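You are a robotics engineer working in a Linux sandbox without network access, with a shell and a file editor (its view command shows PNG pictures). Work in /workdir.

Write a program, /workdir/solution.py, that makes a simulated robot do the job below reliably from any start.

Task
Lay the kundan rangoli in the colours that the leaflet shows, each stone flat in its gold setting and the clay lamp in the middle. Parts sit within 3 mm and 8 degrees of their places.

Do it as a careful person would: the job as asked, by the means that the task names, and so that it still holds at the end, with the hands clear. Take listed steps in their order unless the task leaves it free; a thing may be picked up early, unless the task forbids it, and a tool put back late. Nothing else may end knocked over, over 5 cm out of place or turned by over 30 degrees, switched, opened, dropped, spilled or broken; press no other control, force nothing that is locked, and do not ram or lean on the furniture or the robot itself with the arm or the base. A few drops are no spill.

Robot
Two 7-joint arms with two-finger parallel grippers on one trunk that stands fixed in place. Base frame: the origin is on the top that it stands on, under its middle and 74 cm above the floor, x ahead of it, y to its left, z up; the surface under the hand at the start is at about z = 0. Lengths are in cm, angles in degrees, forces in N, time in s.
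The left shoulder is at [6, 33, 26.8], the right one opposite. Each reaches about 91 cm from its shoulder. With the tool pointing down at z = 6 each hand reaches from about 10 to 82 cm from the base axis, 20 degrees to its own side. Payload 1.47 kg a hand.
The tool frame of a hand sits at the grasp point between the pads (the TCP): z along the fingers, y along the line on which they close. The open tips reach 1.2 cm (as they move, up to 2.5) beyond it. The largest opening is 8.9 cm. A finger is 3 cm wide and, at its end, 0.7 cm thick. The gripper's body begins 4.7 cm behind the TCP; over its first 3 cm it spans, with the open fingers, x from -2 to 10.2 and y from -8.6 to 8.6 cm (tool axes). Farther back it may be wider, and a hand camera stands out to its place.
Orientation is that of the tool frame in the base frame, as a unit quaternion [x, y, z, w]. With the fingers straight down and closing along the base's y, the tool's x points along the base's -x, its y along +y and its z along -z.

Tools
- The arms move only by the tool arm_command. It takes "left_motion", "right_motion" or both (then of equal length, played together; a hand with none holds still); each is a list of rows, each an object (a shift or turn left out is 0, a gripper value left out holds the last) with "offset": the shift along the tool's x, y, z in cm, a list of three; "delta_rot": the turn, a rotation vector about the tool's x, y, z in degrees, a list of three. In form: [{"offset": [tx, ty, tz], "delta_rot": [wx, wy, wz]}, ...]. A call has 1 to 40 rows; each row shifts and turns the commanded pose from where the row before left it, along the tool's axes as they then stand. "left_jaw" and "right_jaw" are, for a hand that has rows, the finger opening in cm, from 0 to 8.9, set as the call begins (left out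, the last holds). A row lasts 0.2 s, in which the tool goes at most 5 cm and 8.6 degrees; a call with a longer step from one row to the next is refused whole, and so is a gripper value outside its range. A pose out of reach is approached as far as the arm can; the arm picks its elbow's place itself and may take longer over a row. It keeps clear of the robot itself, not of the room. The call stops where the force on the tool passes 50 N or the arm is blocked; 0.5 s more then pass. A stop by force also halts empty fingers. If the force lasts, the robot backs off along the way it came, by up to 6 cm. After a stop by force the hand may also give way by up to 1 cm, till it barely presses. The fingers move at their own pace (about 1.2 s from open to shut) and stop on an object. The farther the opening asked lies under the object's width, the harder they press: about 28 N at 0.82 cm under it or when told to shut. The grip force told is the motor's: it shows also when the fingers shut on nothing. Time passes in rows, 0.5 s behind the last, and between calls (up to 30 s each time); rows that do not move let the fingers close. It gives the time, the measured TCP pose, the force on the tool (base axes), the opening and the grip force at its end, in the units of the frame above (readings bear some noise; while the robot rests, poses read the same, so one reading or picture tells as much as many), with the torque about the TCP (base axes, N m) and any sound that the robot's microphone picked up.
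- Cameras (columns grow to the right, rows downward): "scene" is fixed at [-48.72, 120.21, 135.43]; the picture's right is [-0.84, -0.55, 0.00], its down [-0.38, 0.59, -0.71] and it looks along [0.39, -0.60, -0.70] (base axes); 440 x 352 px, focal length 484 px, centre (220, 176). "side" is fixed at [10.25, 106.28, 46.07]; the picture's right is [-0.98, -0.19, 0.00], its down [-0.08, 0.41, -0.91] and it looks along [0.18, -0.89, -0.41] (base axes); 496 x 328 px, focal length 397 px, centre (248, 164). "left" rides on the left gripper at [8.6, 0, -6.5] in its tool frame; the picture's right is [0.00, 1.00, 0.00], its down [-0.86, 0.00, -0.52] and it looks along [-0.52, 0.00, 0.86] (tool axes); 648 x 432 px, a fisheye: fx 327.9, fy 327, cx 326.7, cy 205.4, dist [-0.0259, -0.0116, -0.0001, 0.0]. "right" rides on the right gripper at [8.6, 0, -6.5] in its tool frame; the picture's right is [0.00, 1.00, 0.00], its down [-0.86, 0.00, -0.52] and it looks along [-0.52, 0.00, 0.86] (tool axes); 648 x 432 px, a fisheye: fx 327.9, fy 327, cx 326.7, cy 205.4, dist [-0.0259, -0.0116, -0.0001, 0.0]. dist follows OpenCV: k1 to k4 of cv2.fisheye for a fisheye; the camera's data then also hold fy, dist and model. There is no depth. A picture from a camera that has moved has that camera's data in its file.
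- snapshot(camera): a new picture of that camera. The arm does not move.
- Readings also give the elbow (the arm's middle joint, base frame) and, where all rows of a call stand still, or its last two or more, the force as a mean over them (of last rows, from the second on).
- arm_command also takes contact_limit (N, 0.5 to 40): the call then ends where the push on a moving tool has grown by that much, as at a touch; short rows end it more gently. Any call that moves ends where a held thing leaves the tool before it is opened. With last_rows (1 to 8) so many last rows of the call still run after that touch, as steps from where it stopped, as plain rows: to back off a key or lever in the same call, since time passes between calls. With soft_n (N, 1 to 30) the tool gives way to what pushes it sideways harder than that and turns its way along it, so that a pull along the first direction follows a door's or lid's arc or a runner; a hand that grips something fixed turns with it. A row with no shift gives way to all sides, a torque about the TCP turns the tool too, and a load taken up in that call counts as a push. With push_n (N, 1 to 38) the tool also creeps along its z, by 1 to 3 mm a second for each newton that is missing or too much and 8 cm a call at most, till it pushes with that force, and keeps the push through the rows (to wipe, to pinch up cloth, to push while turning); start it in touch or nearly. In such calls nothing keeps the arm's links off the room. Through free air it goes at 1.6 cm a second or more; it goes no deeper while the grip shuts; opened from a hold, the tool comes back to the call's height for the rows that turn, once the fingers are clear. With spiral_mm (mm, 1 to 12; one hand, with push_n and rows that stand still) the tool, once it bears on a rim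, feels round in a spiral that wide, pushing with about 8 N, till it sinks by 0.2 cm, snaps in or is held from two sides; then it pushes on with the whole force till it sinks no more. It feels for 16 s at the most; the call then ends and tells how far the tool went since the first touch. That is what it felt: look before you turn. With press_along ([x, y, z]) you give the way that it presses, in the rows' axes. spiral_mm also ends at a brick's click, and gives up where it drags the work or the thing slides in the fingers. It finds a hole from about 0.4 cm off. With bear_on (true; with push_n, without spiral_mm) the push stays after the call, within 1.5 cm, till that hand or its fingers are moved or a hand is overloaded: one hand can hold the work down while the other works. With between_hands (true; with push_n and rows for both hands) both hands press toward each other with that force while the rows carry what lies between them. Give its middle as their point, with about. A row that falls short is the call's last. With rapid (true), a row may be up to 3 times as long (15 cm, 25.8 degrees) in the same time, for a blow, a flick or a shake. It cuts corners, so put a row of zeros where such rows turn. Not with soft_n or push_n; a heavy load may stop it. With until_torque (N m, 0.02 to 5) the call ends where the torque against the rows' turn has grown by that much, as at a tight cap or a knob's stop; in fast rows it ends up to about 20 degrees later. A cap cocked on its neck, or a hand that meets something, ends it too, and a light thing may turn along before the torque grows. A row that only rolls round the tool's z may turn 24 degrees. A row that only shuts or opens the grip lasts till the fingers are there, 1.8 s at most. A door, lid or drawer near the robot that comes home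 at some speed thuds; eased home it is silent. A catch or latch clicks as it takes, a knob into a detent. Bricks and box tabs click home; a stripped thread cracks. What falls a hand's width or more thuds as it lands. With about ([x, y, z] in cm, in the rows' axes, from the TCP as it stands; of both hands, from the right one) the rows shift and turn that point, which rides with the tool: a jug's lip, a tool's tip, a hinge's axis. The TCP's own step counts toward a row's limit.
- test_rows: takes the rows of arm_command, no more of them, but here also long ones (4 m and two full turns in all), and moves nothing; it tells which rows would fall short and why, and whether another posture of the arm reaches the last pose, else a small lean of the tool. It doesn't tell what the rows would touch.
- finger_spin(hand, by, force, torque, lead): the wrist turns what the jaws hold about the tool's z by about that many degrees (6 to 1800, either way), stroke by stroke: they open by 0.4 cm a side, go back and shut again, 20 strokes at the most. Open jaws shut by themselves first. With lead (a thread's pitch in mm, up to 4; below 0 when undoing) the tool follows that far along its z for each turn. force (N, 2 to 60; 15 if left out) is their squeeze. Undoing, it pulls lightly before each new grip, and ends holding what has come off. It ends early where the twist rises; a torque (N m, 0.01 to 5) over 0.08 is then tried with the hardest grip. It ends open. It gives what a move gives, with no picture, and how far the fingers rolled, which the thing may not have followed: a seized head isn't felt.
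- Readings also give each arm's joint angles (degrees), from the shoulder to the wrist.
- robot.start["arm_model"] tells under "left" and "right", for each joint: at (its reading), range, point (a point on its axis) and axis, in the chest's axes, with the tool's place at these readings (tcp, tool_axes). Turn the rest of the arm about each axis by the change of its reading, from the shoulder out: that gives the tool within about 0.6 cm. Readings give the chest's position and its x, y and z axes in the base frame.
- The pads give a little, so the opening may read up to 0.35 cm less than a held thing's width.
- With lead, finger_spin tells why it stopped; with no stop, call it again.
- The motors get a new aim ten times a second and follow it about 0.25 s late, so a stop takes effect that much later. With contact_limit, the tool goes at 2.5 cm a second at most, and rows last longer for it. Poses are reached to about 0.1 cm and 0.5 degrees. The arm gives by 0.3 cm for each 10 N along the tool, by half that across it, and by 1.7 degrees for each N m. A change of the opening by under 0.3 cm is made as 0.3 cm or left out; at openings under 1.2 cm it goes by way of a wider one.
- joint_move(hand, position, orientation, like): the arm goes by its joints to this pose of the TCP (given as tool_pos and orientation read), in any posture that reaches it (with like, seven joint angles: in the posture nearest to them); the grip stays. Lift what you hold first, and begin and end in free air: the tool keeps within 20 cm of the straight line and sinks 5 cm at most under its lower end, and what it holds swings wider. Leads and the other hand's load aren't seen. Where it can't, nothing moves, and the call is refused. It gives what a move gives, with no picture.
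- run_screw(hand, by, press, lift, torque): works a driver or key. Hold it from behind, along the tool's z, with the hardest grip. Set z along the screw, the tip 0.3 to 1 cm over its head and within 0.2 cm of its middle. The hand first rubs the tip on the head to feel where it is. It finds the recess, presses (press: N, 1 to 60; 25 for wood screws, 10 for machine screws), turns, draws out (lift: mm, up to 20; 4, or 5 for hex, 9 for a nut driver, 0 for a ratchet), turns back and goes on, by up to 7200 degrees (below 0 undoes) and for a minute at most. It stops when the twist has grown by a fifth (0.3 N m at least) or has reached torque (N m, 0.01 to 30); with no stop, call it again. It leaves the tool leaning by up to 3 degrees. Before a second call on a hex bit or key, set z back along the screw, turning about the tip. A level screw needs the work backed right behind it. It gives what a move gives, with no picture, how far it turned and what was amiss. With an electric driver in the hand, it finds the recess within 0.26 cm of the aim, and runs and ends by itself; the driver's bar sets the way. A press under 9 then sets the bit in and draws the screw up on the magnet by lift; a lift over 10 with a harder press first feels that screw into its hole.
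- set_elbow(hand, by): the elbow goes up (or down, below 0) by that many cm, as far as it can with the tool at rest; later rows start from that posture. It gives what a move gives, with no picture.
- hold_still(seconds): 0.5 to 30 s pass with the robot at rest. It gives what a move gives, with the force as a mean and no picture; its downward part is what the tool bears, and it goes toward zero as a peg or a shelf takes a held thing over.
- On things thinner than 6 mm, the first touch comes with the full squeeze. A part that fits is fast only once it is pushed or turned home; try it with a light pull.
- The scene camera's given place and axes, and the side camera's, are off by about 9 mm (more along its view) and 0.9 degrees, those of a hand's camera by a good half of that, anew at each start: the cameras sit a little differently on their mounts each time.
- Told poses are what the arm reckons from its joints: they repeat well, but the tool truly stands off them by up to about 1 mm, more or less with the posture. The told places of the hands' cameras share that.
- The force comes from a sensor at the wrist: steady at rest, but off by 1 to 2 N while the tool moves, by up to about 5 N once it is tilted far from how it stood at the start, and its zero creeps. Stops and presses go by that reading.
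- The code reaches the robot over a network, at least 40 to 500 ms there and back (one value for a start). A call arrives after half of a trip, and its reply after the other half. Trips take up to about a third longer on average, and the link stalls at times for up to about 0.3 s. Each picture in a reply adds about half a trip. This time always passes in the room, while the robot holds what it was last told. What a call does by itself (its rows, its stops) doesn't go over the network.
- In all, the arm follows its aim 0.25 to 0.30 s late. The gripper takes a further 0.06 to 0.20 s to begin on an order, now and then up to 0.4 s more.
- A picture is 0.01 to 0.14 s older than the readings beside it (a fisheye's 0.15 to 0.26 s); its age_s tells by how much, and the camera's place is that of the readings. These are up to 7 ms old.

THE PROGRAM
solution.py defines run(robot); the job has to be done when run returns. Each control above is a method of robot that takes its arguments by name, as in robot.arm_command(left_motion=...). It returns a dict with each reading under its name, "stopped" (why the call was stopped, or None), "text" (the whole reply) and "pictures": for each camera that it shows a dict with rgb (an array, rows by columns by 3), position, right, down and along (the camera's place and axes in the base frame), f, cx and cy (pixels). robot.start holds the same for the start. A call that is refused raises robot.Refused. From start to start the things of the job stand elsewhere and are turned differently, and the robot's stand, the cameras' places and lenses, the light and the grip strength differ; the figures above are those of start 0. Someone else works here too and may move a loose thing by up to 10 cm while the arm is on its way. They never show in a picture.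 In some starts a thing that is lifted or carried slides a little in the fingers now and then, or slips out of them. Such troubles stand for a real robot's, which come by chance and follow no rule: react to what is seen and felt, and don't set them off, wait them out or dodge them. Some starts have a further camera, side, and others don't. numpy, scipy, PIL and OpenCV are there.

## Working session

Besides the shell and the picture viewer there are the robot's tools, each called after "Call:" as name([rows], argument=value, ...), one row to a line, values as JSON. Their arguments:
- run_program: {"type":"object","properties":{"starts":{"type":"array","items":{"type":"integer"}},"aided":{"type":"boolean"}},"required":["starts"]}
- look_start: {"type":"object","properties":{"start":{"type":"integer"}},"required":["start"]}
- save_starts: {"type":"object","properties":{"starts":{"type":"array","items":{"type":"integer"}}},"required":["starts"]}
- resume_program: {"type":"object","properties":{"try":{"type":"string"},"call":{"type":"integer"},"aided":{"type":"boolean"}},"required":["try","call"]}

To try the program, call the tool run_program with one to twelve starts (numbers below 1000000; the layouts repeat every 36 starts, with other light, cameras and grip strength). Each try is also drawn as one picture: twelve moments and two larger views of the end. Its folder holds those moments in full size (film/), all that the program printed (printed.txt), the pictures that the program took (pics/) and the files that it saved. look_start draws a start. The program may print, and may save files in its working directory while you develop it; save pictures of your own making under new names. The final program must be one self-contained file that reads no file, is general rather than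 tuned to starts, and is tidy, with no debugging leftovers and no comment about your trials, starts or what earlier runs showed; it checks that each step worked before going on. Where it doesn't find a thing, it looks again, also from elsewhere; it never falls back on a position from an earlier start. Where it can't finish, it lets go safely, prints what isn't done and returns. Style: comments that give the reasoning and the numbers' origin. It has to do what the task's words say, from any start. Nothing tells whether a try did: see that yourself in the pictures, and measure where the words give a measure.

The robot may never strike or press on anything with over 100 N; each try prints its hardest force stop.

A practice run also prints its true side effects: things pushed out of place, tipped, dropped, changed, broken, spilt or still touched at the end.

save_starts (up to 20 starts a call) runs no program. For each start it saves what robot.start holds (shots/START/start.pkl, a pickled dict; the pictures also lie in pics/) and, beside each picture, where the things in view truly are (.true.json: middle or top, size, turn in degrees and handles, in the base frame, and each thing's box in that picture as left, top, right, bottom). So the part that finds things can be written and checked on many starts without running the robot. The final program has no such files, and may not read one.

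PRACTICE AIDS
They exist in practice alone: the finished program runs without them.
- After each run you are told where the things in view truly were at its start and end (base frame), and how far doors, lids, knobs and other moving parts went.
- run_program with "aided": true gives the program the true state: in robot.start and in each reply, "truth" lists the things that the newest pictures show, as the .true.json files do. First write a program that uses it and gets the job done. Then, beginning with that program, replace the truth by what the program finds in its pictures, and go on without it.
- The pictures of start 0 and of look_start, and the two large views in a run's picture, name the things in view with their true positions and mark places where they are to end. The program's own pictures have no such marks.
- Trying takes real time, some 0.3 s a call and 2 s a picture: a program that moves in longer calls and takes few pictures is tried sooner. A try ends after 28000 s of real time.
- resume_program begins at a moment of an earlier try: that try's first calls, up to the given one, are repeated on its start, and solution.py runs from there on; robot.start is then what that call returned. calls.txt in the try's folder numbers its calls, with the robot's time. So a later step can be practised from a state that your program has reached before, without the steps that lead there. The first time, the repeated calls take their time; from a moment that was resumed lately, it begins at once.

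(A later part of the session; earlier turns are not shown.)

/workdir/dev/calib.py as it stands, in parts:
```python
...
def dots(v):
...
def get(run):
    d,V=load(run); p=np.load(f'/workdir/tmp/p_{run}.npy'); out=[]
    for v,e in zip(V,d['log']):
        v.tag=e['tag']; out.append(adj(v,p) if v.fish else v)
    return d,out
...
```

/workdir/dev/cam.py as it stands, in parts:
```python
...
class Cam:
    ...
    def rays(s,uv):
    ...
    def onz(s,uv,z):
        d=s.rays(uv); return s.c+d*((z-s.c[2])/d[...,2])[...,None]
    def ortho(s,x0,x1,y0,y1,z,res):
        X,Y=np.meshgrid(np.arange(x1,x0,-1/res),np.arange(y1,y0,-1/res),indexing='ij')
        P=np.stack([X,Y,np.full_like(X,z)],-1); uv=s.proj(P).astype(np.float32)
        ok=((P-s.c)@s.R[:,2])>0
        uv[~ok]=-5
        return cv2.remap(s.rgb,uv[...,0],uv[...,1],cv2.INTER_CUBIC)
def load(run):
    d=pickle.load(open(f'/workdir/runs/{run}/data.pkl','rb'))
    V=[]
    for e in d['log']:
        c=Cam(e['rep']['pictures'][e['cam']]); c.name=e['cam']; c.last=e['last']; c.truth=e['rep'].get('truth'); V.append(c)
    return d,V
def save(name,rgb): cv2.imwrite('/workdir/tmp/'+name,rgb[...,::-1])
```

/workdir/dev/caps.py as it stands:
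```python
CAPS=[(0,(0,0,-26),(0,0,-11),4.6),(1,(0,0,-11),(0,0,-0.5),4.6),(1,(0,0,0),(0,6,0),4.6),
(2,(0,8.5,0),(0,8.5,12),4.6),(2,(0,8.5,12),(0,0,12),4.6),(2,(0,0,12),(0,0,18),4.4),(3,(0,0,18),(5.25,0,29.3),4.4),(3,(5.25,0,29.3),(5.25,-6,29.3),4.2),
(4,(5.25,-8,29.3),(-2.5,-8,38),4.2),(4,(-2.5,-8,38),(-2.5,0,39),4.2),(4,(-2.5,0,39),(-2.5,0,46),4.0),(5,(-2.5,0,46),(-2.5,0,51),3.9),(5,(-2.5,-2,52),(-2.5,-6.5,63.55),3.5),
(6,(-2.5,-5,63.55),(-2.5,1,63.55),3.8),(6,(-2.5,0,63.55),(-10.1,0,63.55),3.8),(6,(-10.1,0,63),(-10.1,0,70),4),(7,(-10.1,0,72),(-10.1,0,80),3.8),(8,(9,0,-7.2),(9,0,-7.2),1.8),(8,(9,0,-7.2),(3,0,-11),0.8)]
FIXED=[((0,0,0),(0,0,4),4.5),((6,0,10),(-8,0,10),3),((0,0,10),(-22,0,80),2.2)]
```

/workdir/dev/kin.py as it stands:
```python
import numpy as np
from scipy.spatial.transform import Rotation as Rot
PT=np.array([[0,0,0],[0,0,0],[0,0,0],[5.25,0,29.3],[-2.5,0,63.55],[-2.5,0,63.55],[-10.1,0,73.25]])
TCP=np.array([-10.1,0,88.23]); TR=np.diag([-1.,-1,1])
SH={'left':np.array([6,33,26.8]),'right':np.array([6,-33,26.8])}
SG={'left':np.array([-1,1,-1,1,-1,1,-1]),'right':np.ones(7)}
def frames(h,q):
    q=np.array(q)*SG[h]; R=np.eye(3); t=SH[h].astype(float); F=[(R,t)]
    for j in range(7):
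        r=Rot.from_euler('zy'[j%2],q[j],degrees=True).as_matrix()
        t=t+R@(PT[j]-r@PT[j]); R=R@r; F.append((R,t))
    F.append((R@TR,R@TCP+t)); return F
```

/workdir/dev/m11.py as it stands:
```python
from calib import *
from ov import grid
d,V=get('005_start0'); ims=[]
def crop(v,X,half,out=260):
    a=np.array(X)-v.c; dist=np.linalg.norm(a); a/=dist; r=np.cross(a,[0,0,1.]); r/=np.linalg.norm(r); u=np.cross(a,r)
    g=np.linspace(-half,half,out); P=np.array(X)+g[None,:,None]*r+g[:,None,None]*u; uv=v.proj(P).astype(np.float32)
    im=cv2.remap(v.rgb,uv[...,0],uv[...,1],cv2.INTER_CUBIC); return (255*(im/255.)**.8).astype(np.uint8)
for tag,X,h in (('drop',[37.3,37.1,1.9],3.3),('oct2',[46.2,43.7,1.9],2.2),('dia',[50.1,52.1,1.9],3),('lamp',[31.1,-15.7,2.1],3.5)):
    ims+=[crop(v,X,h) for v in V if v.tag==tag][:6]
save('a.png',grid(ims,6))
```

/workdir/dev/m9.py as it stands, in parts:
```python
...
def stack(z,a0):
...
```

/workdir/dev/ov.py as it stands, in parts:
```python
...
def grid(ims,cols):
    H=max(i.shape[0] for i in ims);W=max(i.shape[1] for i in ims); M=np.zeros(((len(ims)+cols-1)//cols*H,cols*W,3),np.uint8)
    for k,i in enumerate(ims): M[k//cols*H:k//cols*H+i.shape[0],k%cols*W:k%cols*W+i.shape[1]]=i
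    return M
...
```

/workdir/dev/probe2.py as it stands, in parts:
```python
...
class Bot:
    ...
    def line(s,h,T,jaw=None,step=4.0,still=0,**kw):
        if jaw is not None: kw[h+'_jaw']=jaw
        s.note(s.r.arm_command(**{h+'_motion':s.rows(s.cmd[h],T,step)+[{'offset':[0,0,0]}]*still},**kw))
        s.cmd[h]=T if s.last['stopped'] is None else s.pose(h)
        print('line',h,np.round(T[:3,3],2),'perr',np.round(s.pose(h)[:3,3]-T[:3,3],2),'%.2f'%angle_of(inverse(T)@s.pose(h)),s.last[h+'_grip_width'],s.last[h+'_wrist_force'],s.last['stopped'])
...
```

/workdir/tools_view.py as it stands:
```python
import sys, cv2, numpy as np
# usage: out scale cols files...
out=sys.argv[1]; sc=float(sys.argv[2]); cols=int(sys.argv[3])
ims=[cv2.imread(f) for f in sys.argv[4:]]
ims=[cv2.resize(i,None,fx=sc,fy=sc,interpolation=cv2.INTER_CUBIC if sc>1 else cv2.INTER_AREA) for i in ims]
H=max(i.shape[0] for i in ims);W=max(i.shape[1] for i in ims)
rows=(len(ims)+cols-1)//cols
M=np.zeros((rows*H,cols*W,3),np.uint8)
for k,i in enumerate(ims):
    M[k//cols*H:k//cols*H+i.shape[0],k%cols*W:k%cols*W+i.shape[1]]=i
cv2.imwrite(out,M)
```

```bash
cd /workdir; cd dev; python3 m11.py; cd ..; python3 - <<'E'
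import sys; sys.path.insert(0,'dev')
from calib import *
d,V=get('005_start0')
for i,v in enumerate(V): print(i,v.tag,v.name,np.round(v.c,1),np.round(v.R[:,2],2))
E
python3 tools_view.py tmp/b.png 1 2 start0/pics/000_left.png start0/pics/000_right.png start0/pics/000_scene.png start0/pics/000_side.png; cat dev/ov.py | head -30
```

```text
0 early left [25.  17.4 25.6] [ 0.36  0.   -0.93]
1 plate left [25.  17.4 25.6] [ 0.36  0.   -0.93]
2 early left [30.1  5.9 20.9] [ 0.18  0.49 -0.85]
3 plate left [30.1  5.9 21. ] [ 0.18  0.49 -0.85]
4 early left [32.3 24.4 20.9] [ 0.13 -0.34 -0.93]
5 plate left [32.3 24.4 20.9] [ 0.13 -0.34 -0.93]
6 plate left [40.  13.4 23.4] [-0.24  0.14 -0.96]
7 plate left [18.1 17.4 17.4] [ 0.72  0.   -0.69]
8 drop left [28.5 37.5 15.9] [ 0.52  0.   -0.85]
9 drop left [30.  25.3 11. ] [ 0.36  0.63 -0.69]
10 drop left [30.7 49.3 10.9] [ 0.36 -0.62 -0.69]
11 drop left [45.8 26.2 10.9] [-0.46  0.55 -0.69]
12 drop left [38.1 37.3 18.3] [-0.12 -0.15 -0.98]
13 drop left [22.4 32.1  7. ] [ 0.82  0.31 -0.48]
14 oct left [21.5 39.  15.9] [ 0.52  0.   -0.86]
15 oct left [23.  26.8 11. ] [ 0.36  0.62 -0.69]
16 oct left [23.7 50.8 11. ] [ 0.36 -0.62 -0.69]
17 oct left [38.8 27.7 11. ] [-0.46  0.55 -0.69]
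18 oct left [31.1 38.8 18.4] [-0.12 -0.15 -0.98]
19 oct2 left [37.4 44.1 15.8] [ 0.52 -0.   -0.85]
20 oct2 left [38.9 31.9 11. ] [ 0.36  0.63 -0.69]
21 oct2 left [39.6 55.9 10.9] [ 0.36 -0.62 -0.69]
22 oct2 left [54.7 32.9 11. ] [-0.47  0.55 -0.69]
23 oct2 left [46.9 44.  18.4] [-0.12 -0.15 -0.98]
24 oct2 left [31.3 38.8  7.1] [ 0.82  0.3  -0.48]
25 dia left [41.3 52.5 15.9] [ 0.52  0.   -0.86]
26 dia left [42.9 40.3 10.9] [ 0.36  0.63 -0.69]
27 dia left [43.5 64.3 10.9] [ 0.36 -0.63 -0.69]
28 dia left [58.7 41.3 11. ] [-0.47  0.55 -0.69]
29 dia left [50.9 52.4 18.4] [-0.12 -0.15 -0.98]
30 dia left [35.2 47.1  7. ] [ 0.82  0.3  -0.48]
31 plate right [25.  17.2 26.2] [ 0.36 -0.   -0.93]
32 plate right [30.2  5.8 21.6] [ 0.18  0.48 -0.86]
33 plate right [29.7 23.  21.5] [ 0.24 -0.28 -0.93]
34 plate right [40.  13.6 24. ] [-0.25  0.14 -0.96]
35 plate right [20.   8.9 17.8] [ 0.63  0.36 -0.69]
36 lamp right [ 22.1 -15.3  16.5] [ 0.52 -0.   -0.85]
37 lamp right [ 23.8 -27.6  11.6] [ 0.36  0.62 -0.69]
38 lamp right [24.1 -3.2 11.6] [ 0.36 -0.63 -0.69]
39 lamp right [ 39.9 -26.4  11.6] [-0.47  0.55 -0.69]
40 lamp right [ 31.5 -15.2  19. ] [-0.12 -0.15 -0.98]
41 lamp right [ 30.8 -32.    6.3] [ 0.    0.88 -0.48]
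42 lamp right [ 30.9 -15.3  19.1] [ 0. -0. -1.]
43 hand right [34.9 -6.2 27. ] [-0.    0.97 -0.24]
44 self left [26.  22.3 18.8] [ 0.52  0.   -0.85]
45 hand right [34.9 -6.2 27. ] [-0.    0.97 -0.24]
46 self left [26.  22.3 18.8] [ 0.52  0.   -0.85]
47 hand right [34.9 -6.2 27. ] [-0.    0.97 -0.24]
48 self left [34.7 12.9 18.8] [-0.    0.52 -0.86]
49 hand right [34.9 -6.2 27. ] [-0.    0.97 -0.24]
50 self left [34.7 12.9 18.8] [-0.    0.52 -0.86]
51  side [ 10.2 106.3  46.1] [ 0.18 -0.89 -0.41]
52  scene [-48.7 120.2 135.4] [ 0.39 -0.6  -0.7 ]
from cam import *
from kin import *
import sys
exec(open('caps.py').read())
def draw(im,cam,rep,sc,hands=('left','right')):
    cols=[(0,0,255),(255,0,0),(0,160,0),(255,0,255),(0,160,200),(200,100,0),(120,0,200),(0,0,0),(255,255,0)]
    for h in hands:
        F=frames(h,rep[h+'_joint angles'])
        for l in range(9):
            m=np.zeros(im.shape[:2],np.uint8)
            for (k,a,b,r) in CAPS:
                if k!=l: continue
                R,t=F[k]; S=Rot.random(150,random_state=0).apply([1,0,0])*r
                mi=np.array([1,-1 if h=="left" and k<8 else 1,1]); P=np.vstack([R@(np.array(a)*mi)+t+S,R@(np.array(b)*mi)+t+S])
                if ((P-cam.c)@cam.R[:,2]).min()<3: continue
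                cv2.fillConvexPoly(m,cv2.convexHull(((cam.proj(P)+.5)*sc).astype(np.int32)),1)
            cs,_=cv2.findContours(m,cv2.RETR_EXTERNAL,cv2.CHAIN_APPROX_NONE); cv2.drawContours(im,cs,-1,cols[l],1)
    for a,b,r in FIXED:
        S=Rot.random(150,random_state=0).apply([1,0,0])*r; P=np.vstack([np.array(a)+S,np.array(b)+S])
        if ((P-cam.c)@cam.R[:,2]).min()<3: continue
        cv2.polylines(im,[cv2.convexHull(((cam.proj(P)+.5)*sc).astype(np.int32))],True,(0,255,0),1)
def one(cam,rep,sc=1.7,hands=('left','right')):
    im=cv2.resize(cam.rgb,None,fx=sc,fy=sc,interpolation=cv2.INTER_CUBIC); draw(im,cam,rep,sc,hands); return im
def grid(ims,cols):
    H=max(i.shape[0] for i in ims);W=max(i.shape[1] for i in ims); M=np.zeros(((len(ims)+cols-1)//cols*H,cols*W,3),np.uint8)
    for k,i in enumerate(ims): M[k//cols*H:k//cols*H+i.shape[0],k%cols*W:k%cols*W+i.shape[1]]=i
    return M
if __name__=='__main__':
    ims=[]
    for s,c in ((3,'side'),(4,'side'),(7,'side'),(11,'scene')):
```

View /workdir/tmp/a.png

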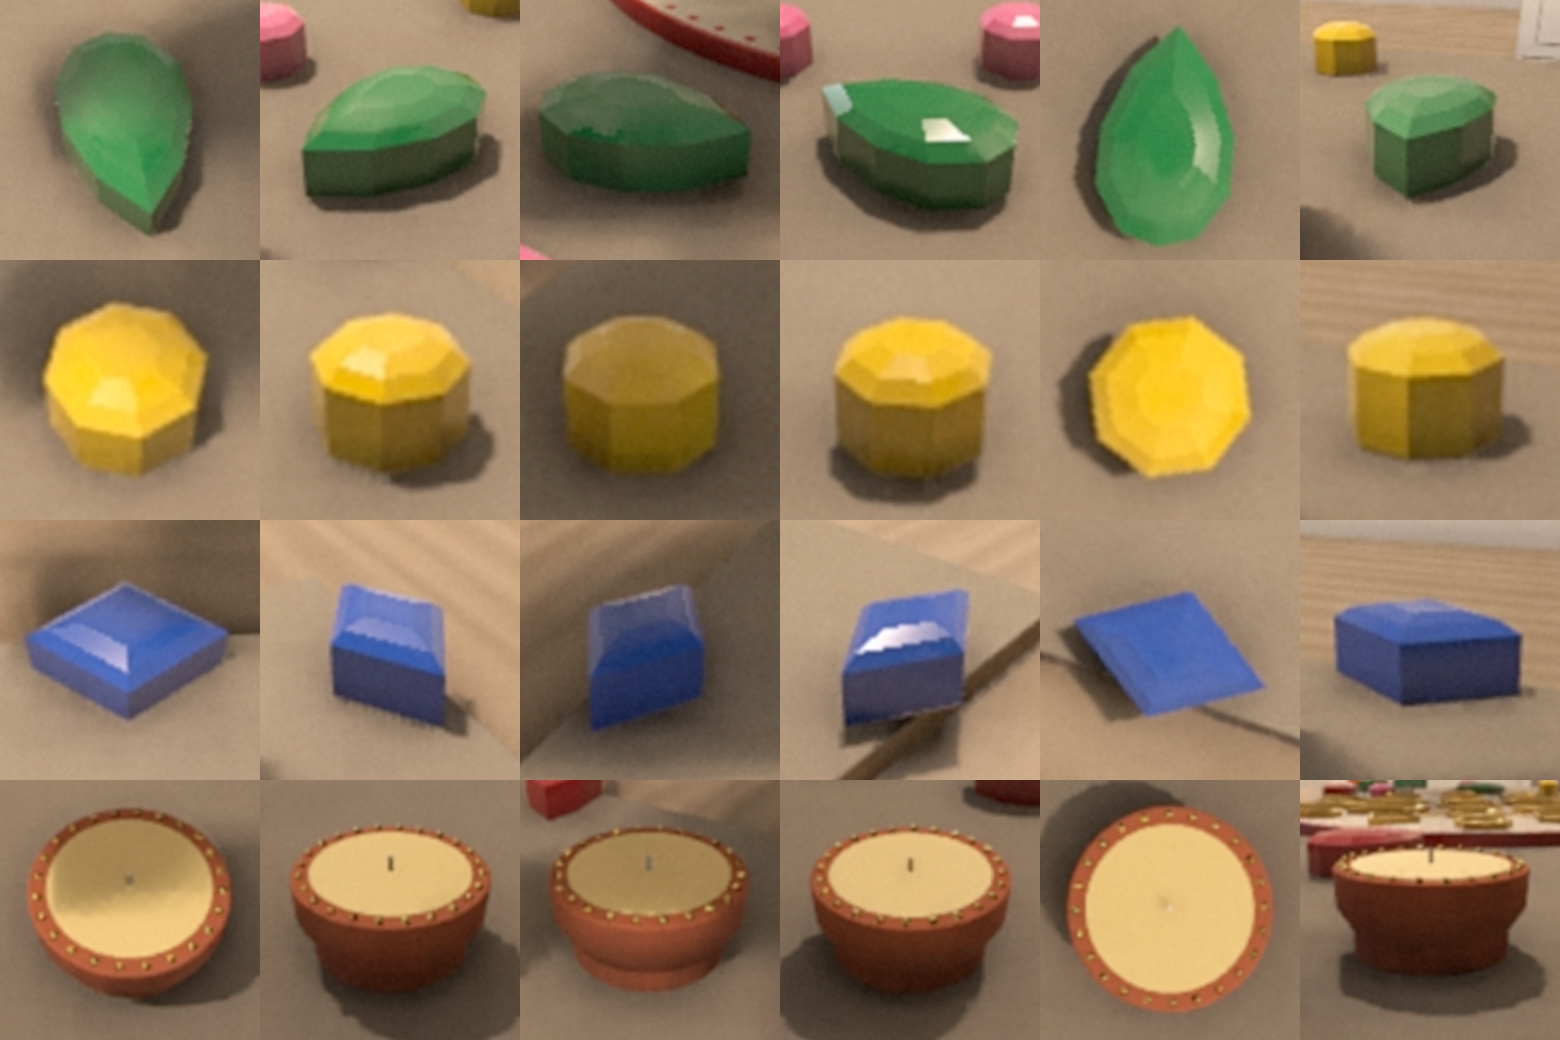

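View /workdir/tmp/b.png

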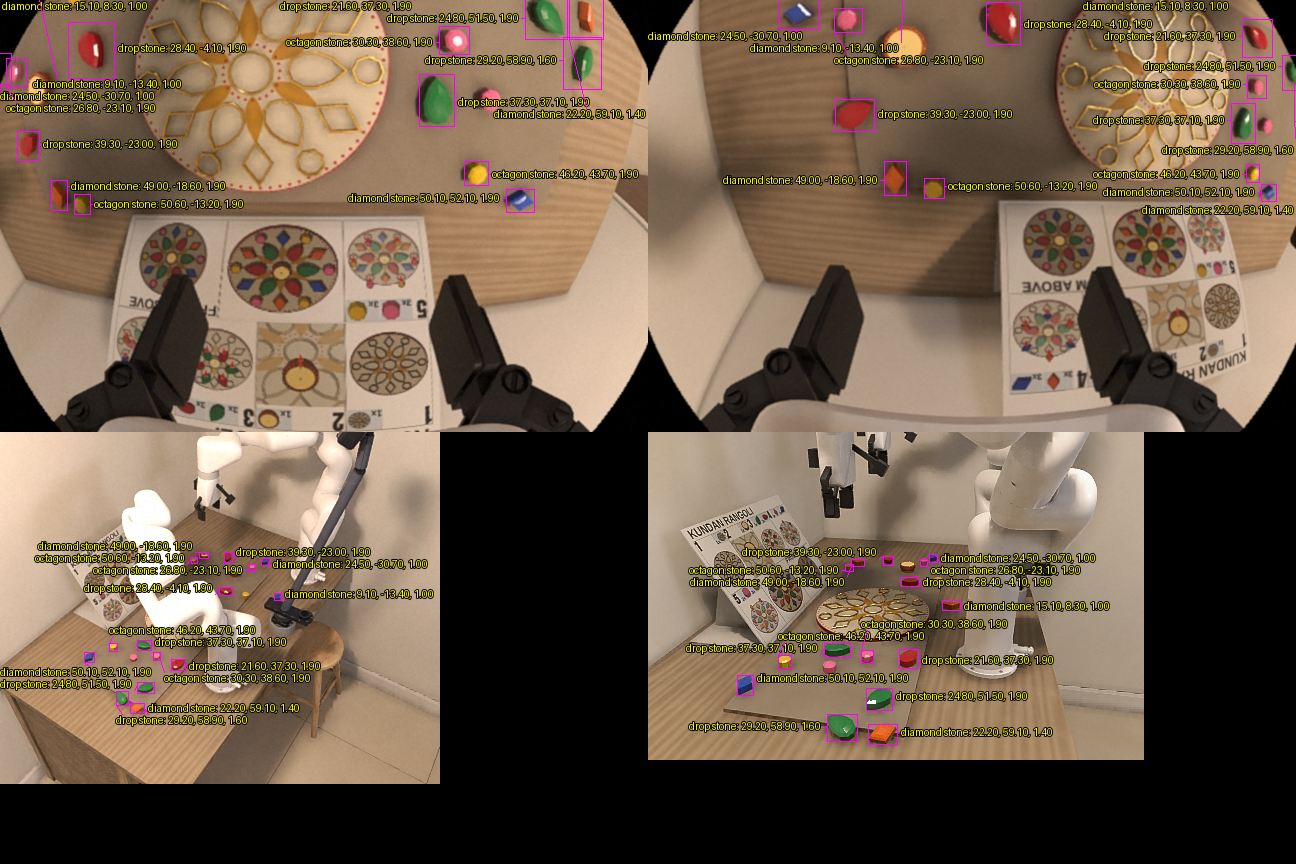

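```bash
cd /workdir; cat shots/3/pics/000_left.true.json | head -c 900; echo; cat > dev/c1.py <<'E'
from cam import *
import json
from ov import grid
# hue / saturation of stone centres and of the background after balancing on the picture's median
rows=[]
for s in range(36):
    st=pickle.load(open(f'/workdir/shots/{s}/start.pkl','rb'))
    for c in ('left','right'):
        v=Cam(st['pictures'][c]); f=v.rgb.astype(float)
        ok=f.sum(2)>120; med=np.median(f[ok],0); w=med/med[1]
        print(s,c,np.round(med),end=' | ')
    print()
E
cd dev; python3 c1.py | head -40
```

```text
{"time_s": 0.0, "things": [{"name": "drop stone", "centre": [40.4, -28.5, 1.9], "size": [5.5, 3.3, 2.0], "yaw": -74.0, "tilt": 0, "foot_top_z": [0.9, 2.9], "box": [131, 104, 169, 136]}, {"name": "drop stone", "centre": [23.9, 19.4, 1.9], "size": [5.5, 3.3, 2.0], "yaw": 130.0, "tilt": 0, "foot_top_z": [0.9, 2.9], "box": [494, -13, 544, 33]}, {"name": "drop stone", "centre": [6.7, -20.5, 1.0], "size": [5.5, 3.3, 2.0], "yaw": 177.0, "tilt": 0, "foot_top_z": [0.0, 2.0], "box": [176, -136, 229, -94]}, {"name": "drop stone", "centre": [19.7, 28.3, 1.9], "size": [5.5, 3.3, 2.0], "yaw": 177.0, "tilt": 0, "foot_top_z": [0.9, 2.9], "box": [542, -29, 588, 27]}, {"name": "drop stone", "centre": [41.5, 16.8, 1.9], "size": [5.5, 3.3, 2.0], "yaw": -155.0, "tilt": 0, "foot_top_z": [0.9, 2.9], "box": [473, 110, 502, 151]}, {"name": "drop stone", "centre": [9.7, 13.9, 1.0], "size": [5.5, 3.3, 2.0], "yaw":
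0 left [164. 132. 101.] | 0 right [138. 108.  83.] | 
1 left [149. 125.  99.] | 1 right [117.  93.  70.] | 
2 left [137. 118.  91.] | 2 right [115.  95.  71.] | 
3 left [141. 108.  81.] | 3 right [121. 100.  82.] | 
4 left [127. 111.  91.] | 4 right [113.  95.  78.] | 
5 left [131. 113.  97.] | 5 right [117. 102.  84.] | 
6 left [126. 112.  94.] | 6 right [105.  87.  71.] | 
7 left [142. 122.  99.] | 7 right [111.  90.  71.] | 
8 left [158. 134. 107.] | 8 right [116.  92.  69.] | 
9 left [138. 115.  91.] | 9 right [121. 101.  80.] | 
10 left [133. 111.  90.] | 10 right [106.  91.  73.] | 
11 left [113. 100.  83.] | 11 right [98. 81. 65.] | 
12 left [150. 128. 105.] | 12 right [124. 102.  80.] | 
13 left [154. 130. 105.] | 13 right [126. 105.  84.] | 
14 left [135. 115.  90.] | 14 right [108.  88.  69.] | 
15 left [146. 123.  98.] | 15 right [106.  91.  73.] | 
16 left [124. 104.  84.] | 16 right [105.  87.  68.] | 
17 left [154. 132. 107.] | 17 right [117.  98.  78.] | 
18 left [150. 126.  99.] | 18 right [122.  98.  77.] | 
19 left [127. 107.  86.] | 19 right [121. 106.  84.] | 
20 left [122. 101.  79.] | 20 right [118.  98.  78.] | 
21 left [139. 120.  93.] | 21 right [118.  91.  67.] | 
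22 left [144. 119.  92.] | 22 right [129. 103.  79.] | 
23 left [143. 119.  95.] | 23 right [121.  94.  73.] | 
24 left [122. 104.  84.] | 24 right [105.  88.  72.] | 
25 left [132. 113.  93.] | 25 right [137. 110.  88.] | 
26 left [128. 111.  86.] | 26 right [120. 102.  81.] | 
27 left [144. 117.  90.] | 27 right [119.  97.  75.] | 
28 left [141. 124. 104.] | 28 right [118. 104.  85.] | 
29 left [153. 130. 103.] | 29 right [119.  97.  75.] | 
30 left [115. 101.  85.] | 30 right [105.  88.  71.] | 
31 left [133. 112.  91.] | 31 right [112.  97.  79.] | 
32 left [129. 109.  86.] | 32 right [109.  90.  71.] | 
33 left [136. 114.  91.] | 33 right [117.  91.  69.] | 
34 left [134. 112.  88.] | 34 right [107.  85.  65.] | 
35 left [132. 110.  86.] | 35 right [111.  87.  65.] | 
```

```bash
cd /workdir; python3 tools_view.py tmp/a.png 0.6 4 $(for s in 1 2 3 4 5 8 9 11 12 16 23 29; do echo shots/$s/pics/000_left.png; done)
```

```text
(no output)
```

View /workdir/tmp/a.png

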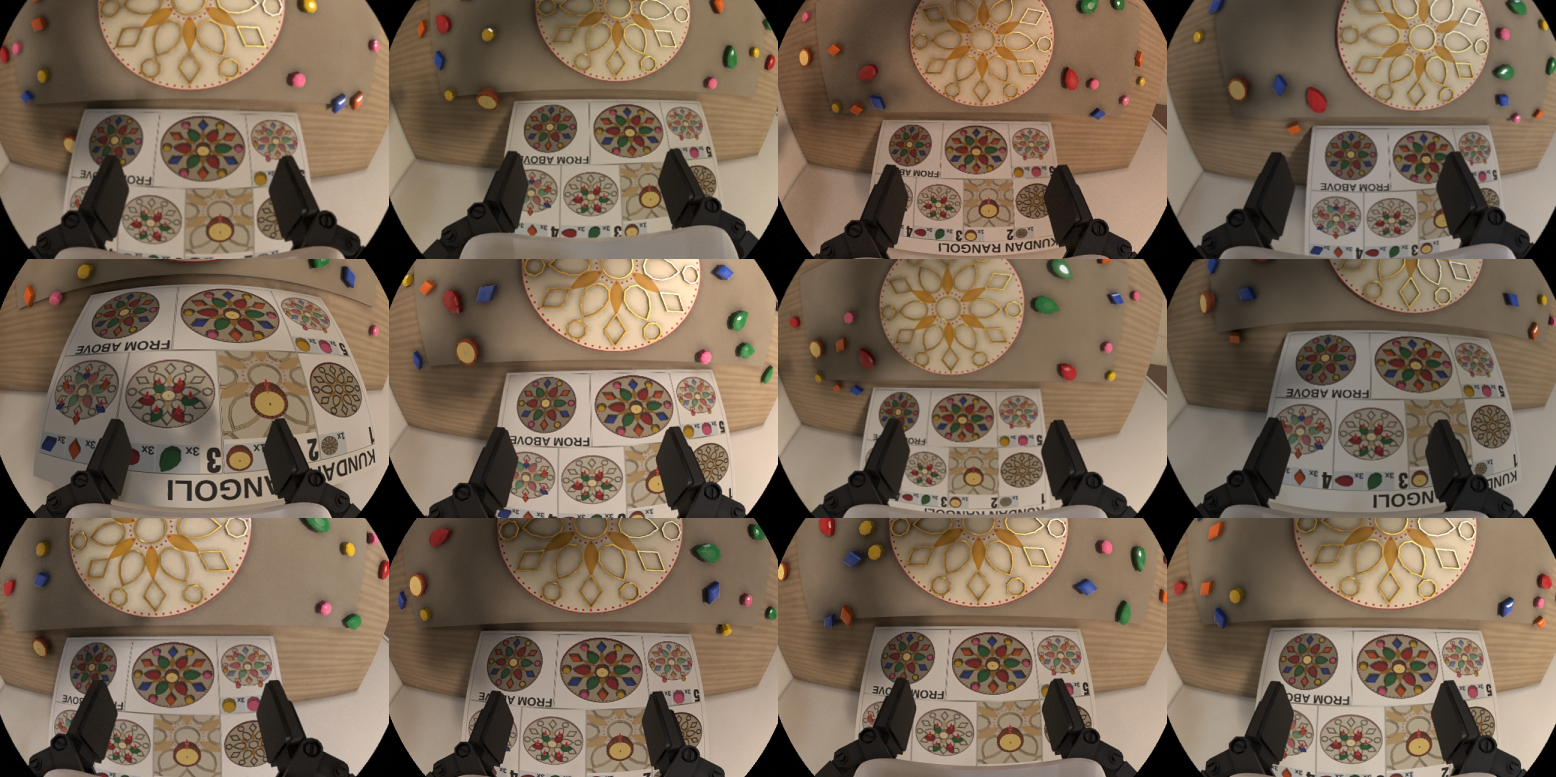

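```bash
cd /workdir; cat > dev/c2.py <<'E'
from cam import *
import json
from calib import dots
H=np.zeros((400,720),np.float32); pts=[]
def plate(v):
    P=v.onz(dots(v),1.86)[:,:2]; a=np.radians(np.arange(0,360,2)); C=(P[:,None]+13.96*np.stack([np.cos(a),np.sin(a)],1)).reshape(-1,2)
    h,xe,ye=np.histogram2d(C[:,0],C[:,1],bins=(np.arange(20,50,.3),np.arange(-30,30,.3))); h=cv2.GaussianBlur(h,(0,0),1); i,j=np.unravel_index(h.argmax(),h.shape); return xe[i]+.15,ye[j]+.15,h.max()
for s in range(36):
    st=pickle.load(open(f'/workdir/shots/{s}/start.pkl','rb'))
    px,py,sc=plate(Cam(st['pictures']['left'])); print(s,round(px,1),round(py,1),round(sc,1),end=' | ')
    for c in ('left','right'):
        v=Cam(st['pictures'][c]); f=cv2.GaussianBlur(v.rgb.astype(np.float32),(0,0),.8)
        uv=np.stack(np.meshgrid(np.arange(648),np.arange(432)),-1); P=v.onz(uv,.9); ok=(f.sum(2)>60)&(uv[...,1]<260)&(v.rays(uv)[...,2]<-.3)
        r=np.hypot(P[...,0]-px,P[...,1]-py)
        mat=ok&(abs(P[...,0]-35)<13)&(abs(P[...,1]-py)<38)&(r>17)
        w=np.median(f[mat]/f[mat].mean(1,keepdims=True),0); g=f/w
        hsv=cv2.cvtColor(g,cv2.COLOR_RGB2HSV)
        tab=ok&(r>16.5)&(P[...,0]<51)&(P[...,0]>0)&(P[...,1]-py>-66)&(P[...,1]-py<58)
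        np.add.at(H,(np.minimum(hsv[...,1][tab]*400,399).astype(int),((hsv[...,0][tab]+60)%360*2).astype(int)%720),1)
im=cv2.applyColorMap((np.log1p(cv2.GaussianBlur(H,(0,0),1))/np.log1p(100)*255).clip(0,255).astype(np.uint8),cv2.COLORMAP_JET)
for h in range(-60,300,20): cv2.line(im,((h+60)*2,0),((h+60)*2,400),(255,255,255),1); cv2.putText(im,str(h),((h+60)*2+1,395),0,.35,(255,255,255))
for y in range(0,400,40): cv2.line(im,(0,y),(720,y),(200,200,200),1)
cv2.imwrite('/workdir/tmp/a.png',cv2.resize(im,None,fx=1.6,fy=1.6))
E
cd dev; python3 c2.py
```

```text
0 34.6 16.4 5.6 | 1 33.7 7.4 7.8 | 2 33.7 -2.8 6.4 | 3 34.3 -3.1 8.8 | 4 33.1 7.1 4.5 | 5 43.3 6.2 1.0 | 6 29.8 -3.7 5.6 | 7 34.0 7.1 2.3 | 8 34.6 -2.8 7.7 | 9 34.3 7.1 5.1 | 10 34.0 6.5 6.3 | 11 34.0 6.8 5.9 | 12 34.3 6.2 7.5 | 13 34.3 12.2 6.7 | 14 33.7 7.4 7.7 | 15 34.3 7.1 4.4 | 16 35.2 -3.7 7.8 | 17 34.3 -4.0 6.4 | 18 34.6 6.8 8.7 | 19 34.3 -3.1 7.0 | 20 34.6 -3.7 5.8 | 21 34.9 11.6 5.0 | 22 33.4 -2.5 6.5 | 23 34.6 -2.2 5.9 | 24 34.6 -12.7 8.6 | 25 46.3 28.1 1.3 | 26 34.6 -13.3 6.0 | 27 35.2 -3.1 7.2 | 28 29.5 2.0 8.1 | 29 34.3 -3.4 7.5 | 30 34.6 6.8 3.5 | 31 34.0 -3.1 10.1 | 32 33.1 16.7 3.4 | 33 34.0 17.3 8.7 | 34 33.7 16.7 3.8 | 35 34.6 7.7 1.6 | 
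```

View /workdir/tmp/a.png

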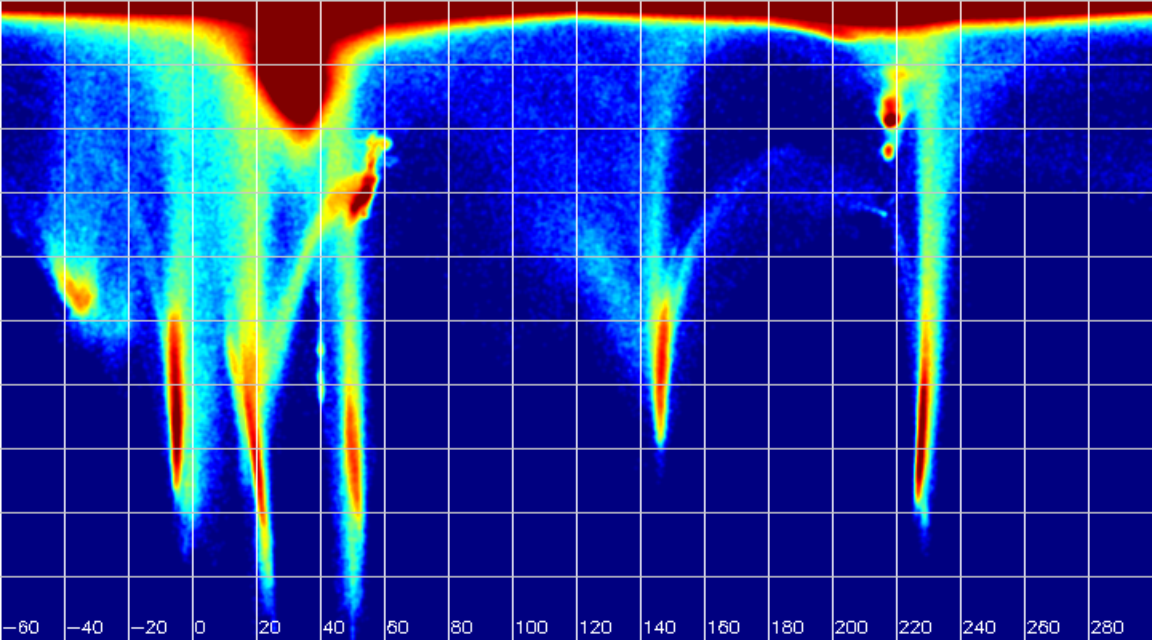

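```bash
cd /workdir; cat > dev/c3.py <<'E'
from cam import *
from ov import grid
ims=[]
for s in (6,28,17,5,25,26):
    st=pickle.load(open(f'/workdir/shots/{s}/start.pkl','rb'))
    a=Cam(st['pictures']['left']).ortho(-10,85,-90,90,0,2.8); b=Cam(st['pictures']['right']).ortho(-10,85,-90,90,0,2.8)
    im=np.hstack([a[:,:280],b[:,280:]]).copy()
    for x in range(0,81,10): cv2.line(im,(0,int((85-x)*2.8)),(10,int((85-x)*2.8)),(0,255,255)); cv2.putText(im,str(x),(12,int((85-x)*2.8)+4),0,.35,(0,255,255))
    for y in range(-80,81,20): cv2.putText(im,str(y),(int((90-y)*2.8)-8,262),0,.35,(0,255,255))
    cv2.putText(im,str(s),(40,20),0,.6,(255,255,0)); ims.append(im)
save('a.png',grid(ims,3))
E
cd dev; python3 c3.py; cd ..; python3 tools_view.py tmp/b.png 0.8 4 $(for s in 6 28 17 5; do echo shots/$s/pics/000_scene.png; done)
```

```text
(no output)
```

View /workdir/tmp/a.png

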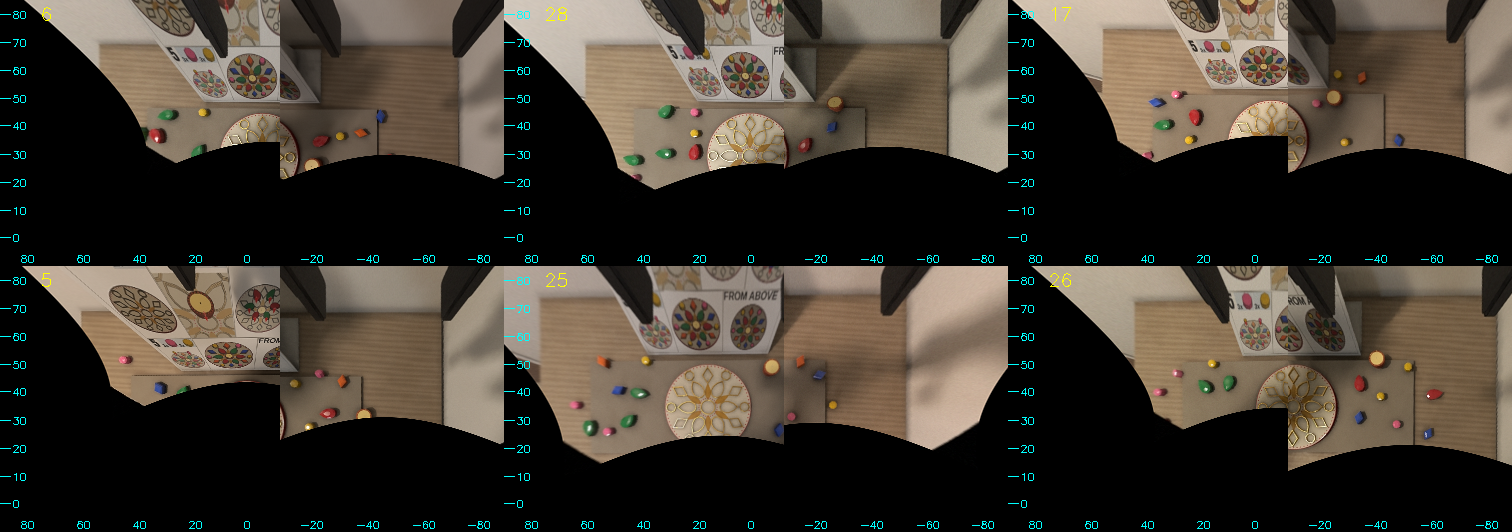

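View /workdir/tmp/b.png

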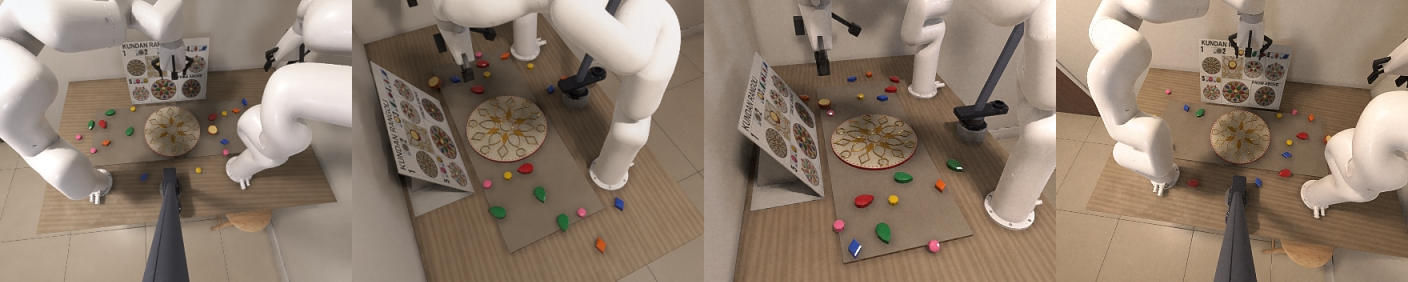

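```bash
cd /workdir; python3 - <<'E'
import pickle,numpy as np
for s in range(36):
    st=pickle.load(open(f'/workdir/shots/{s}/start.pkl','rb'))
    print(s,np.round(st['left_tool_pos']),np.round(st['right_tool_pos']),np.round(st['left_elbow']),np.round(st['right_elbow']), np.round(st['left_joint angles']).astype(int), np.round(st['right_joint angles']).astype(int))
E
```

```text
0 [39. 25. 30.] [38. -8. 34.] [ 5. 50. 51.] [  5. -34.  56.] [  75  -42  -45  130  -28   84 -138] [  43  -13   -4  112   -1   81 -141]
1 [46.  8. 25.] [ 45. -43.  26.] [10. 30. 56.] [  6. -25.  55.] [  26   -1    6  115    0   66 -148] [-67 -22  46 126  17  70 152]
2 [45. -8. 30.] [ 42. -44.  28.] [16. 23. 53.] [  5. -24.  55.] [  42   19    6   81   -2   80 -133] [-62 -26  38 127  16  75 149]
3 [39. -5. 34.] [ 47. -44.  30.] [11. 28. 56.] [  8. -28.  56.] [  49    4    0   94    0   82 -131] [-64 -15  43 116  10  76 155]
4 [39. -3. 29.] [ 43. -49.  30.] [10. 28. 56.] [  7. -25.  56.] [  43    2    5  105    0   73 -132] [-73 -22  42 120  15  77 144]
5 [56.  2. 26.] [ 43. -47.  30.] [21. 28. 52.] [  7. -25.  55.] [  11   23   27   84  -11   76 -141] [-72 -23  43 120  16  77 145]
6 [46. -5. 23.] [ 42. -49.  27.] [16. 24. 54.] [  6. -25.  56.] [  37   16    7   97   -2   67 -135] [-68 -22  38 127  14  72 144]
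7 [46. -1. 32.] [ 39. -46.  31.] [15. 27. 55.] [  3. -23.  54.] [  25   10   17   90   -3   80 -138] [-60 -29  30 127  15  79 144]
8 [46. -8. 26.] [ 41. -49.  28.] [16. 23. 53.] [  6. -25.  56.] [  46   18    0   88    0   73 -134] [-67 -22  36 126  14  73 144]
9 [37. 12. 32.] [ 39. -26.  34.] [ 4. 40. 56.] [  5. -50.  51.] [  61  -22  -22  122   -8   79 -138] [  75  -42  -41  123  -26   92 -139]
10 [46.  6. 25.] [ 38. -34.  33.] [11. 30. 56.] [ -1. -18.  52.] [  26    1    8  112    0   66 -146] [-54 -41  36 126  23  88 154]
11 [51. -1. 29.] [ 34. -31.  34.] [19. 26. 53.] [  1. -53.  48.] [  20   19   21   84   -7   78 -139] [  66  -53  -36  129  -29   98 -141]
12 [44. 13. 25.] [ 41. -22.  28.] [ 8. 33. 57.] [  7. -48.  52.] [  40   -7  -12  122   -2   65 -151] [  78  -36  -48  129  -26   79 -138]
13 [43. 17. 25.] [ 43. -18.  30.] [ 5. 35. 57.] [  9. -44.  54.] [  39  -13  -14  126   -3   67 -153] [  83  -28  -50  121  -22   79 -138]
14 [38.  7. 33.] [ 39. -24.  31.] [ 5. 34. 56.] [  5. -50.  52.] [  40  -13   -1  114    0   79 -141] [  75  -40  -44  127  -27   85 -139]
15 [39.  4. 32.] [ 38. -26.  34.] [ 7. 32. 57.] [  5. -51.  51.] [  32   -7    9  110    1   77 -139] [  74  -44  -41  124  -27   92 -139]
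16 [46. -5. 25.] [ 43. -47.  29.] [16. 26. 54.] [  6. -26.  56.] [  32   15   13   95   -4   70 -134] [-65 -20  39 123  13  73 148]
17 [49. -3. 30.] [ 44. -48.  29.] [17. 26. 53.] [  7. -26.  56.] [  29   17   13   84   -4   80 -138] [-70 -19  43 120  13  74 147]
18 [38.  9. 33.] [ 39. -25.  33.] [ 5. 36. 56.] [  5. -50.  51.] [  48  -15  -10  116   -2   79 -141] [  74  -42  -42  125  -27   89 -139]
19 [46. -4. 22.] [ 42. -48.  29.] [16. 25. 54.] [  6. -25.  55.] [  36   15    8   98   -2   66 -135] [-65 -23  36 124  14  75 145]
20 [46. -2. 31.] [ 31. -47.  29.] [15. 27. 55.] [ -1. -19.  52.] [  26   11   17   91   -3   79 -137] [-57 -41  20 140  13  80 136]
21 [37. 14. 34.] [ 42. -20.  27.] [ 4. 41. 56.] [  8. -46.  53.] [  61  -25  -23  120   -9   83 -138] [  80  -32  -49  128  -25   75 -138]
22 [46. -0. 25.] [ 40. -53.  28.] [14. 27. 55.] [  6. -29.  56.] [  28   10   13  102   -2   69 -139] [-56 -17  22 124   7  71 144]
23 [46. -3. 25.] [ 38. -52.  35.] [15. 26. 54.] [  5. -26.  56.] [  31   13   12   97   -3   70 -136] [-62 -23  25 116  10  85 141]
24 [39. -3. 28.] [  7. -73.  26.] [10. 28. 56.] [  6. -31.  56.] [  43    3    4  105    0   72 -132] [-87 -14  -2 127   0  67  92]
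25 [37. 13. 31.] [ 41. -21.  31.] [ 4. 40. 56.] [  4. -41.  55.] [  61  -24  -23  124   -9   78 -138] [  55  -24  -30  124  -12   77 -150]
26 [46. -5. 22.] [ 34. -52.  36.] [16. 25. 54.] [  1. -25.  55.] [  34   16   10   98   -3   67 -134] [-50 -28  11 122   5  86 140]
27 [46. -4. 23.] [ 42. -45.  25.] [16. 25. 54.] [  6. -23.  55.] [  32   15   12   99   -4   66 -135] [-68 -26  44 131  19  70 145]
28 [39. -4. 29.] [ 45. -46.  29.] [11. 28. 56.] [  7. -27.  56.] [  42    3    6  102    0   74 -132] [-64 -18  39 121  12  74 151]
29 [46. -7. 25.] [ 42. -48.  29.] [16. 23. 53.] [  6. -25.  56.] [  40   18    6   90   -2   72 -133] [-66 -21  38 123  13  74 146]
30 [46. -3. 28.] [ 47. -43.  25.] [15. 26. 54.] [  8. -26.  56.] [  32   13   12   93   -3   75 -136] [-73 -17  54 123  15  68 153]
31 [39. -6. 28.] [ 33. -44.  36.] [12. 27. 55.] [ -2. -20.  52.] [  44    6    6  101   -1   73 -129] [-54 -40  21 128  13  90 143]
32 [35. 17. 34.] [ 42. -19.  29.] [ 2. 44. 54.] [  5. -40.  56.] [  62  -33  -25  126  -13   85 -138] [  60  -21  -33  124  -12   75 -148]
33 [42. 19. 26.] [ 42. -20.  28.] [ 4. 37. 56.] [  4. -40.  56.] [  38  -18  -15  129   -5   68 -155] [  54  -22  -29  128  -11   72 -150]
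34 [36. 15. 34.] [ 35. -17.  35.] [ 4. 42. 55.] [  1. -41.  55.] [  62  -26  -23  121  -10   84 -138] [  47  -28  -13  122   -6   86 -144]
35 [38.  9. 32.] [ 39. -25.  27.] [ 5. 36. 56.] [  5. -50.  51.] [  48  -16  -10  117   -3   78 -141] [  74  -42  -46  133  -29   80 -138]
```

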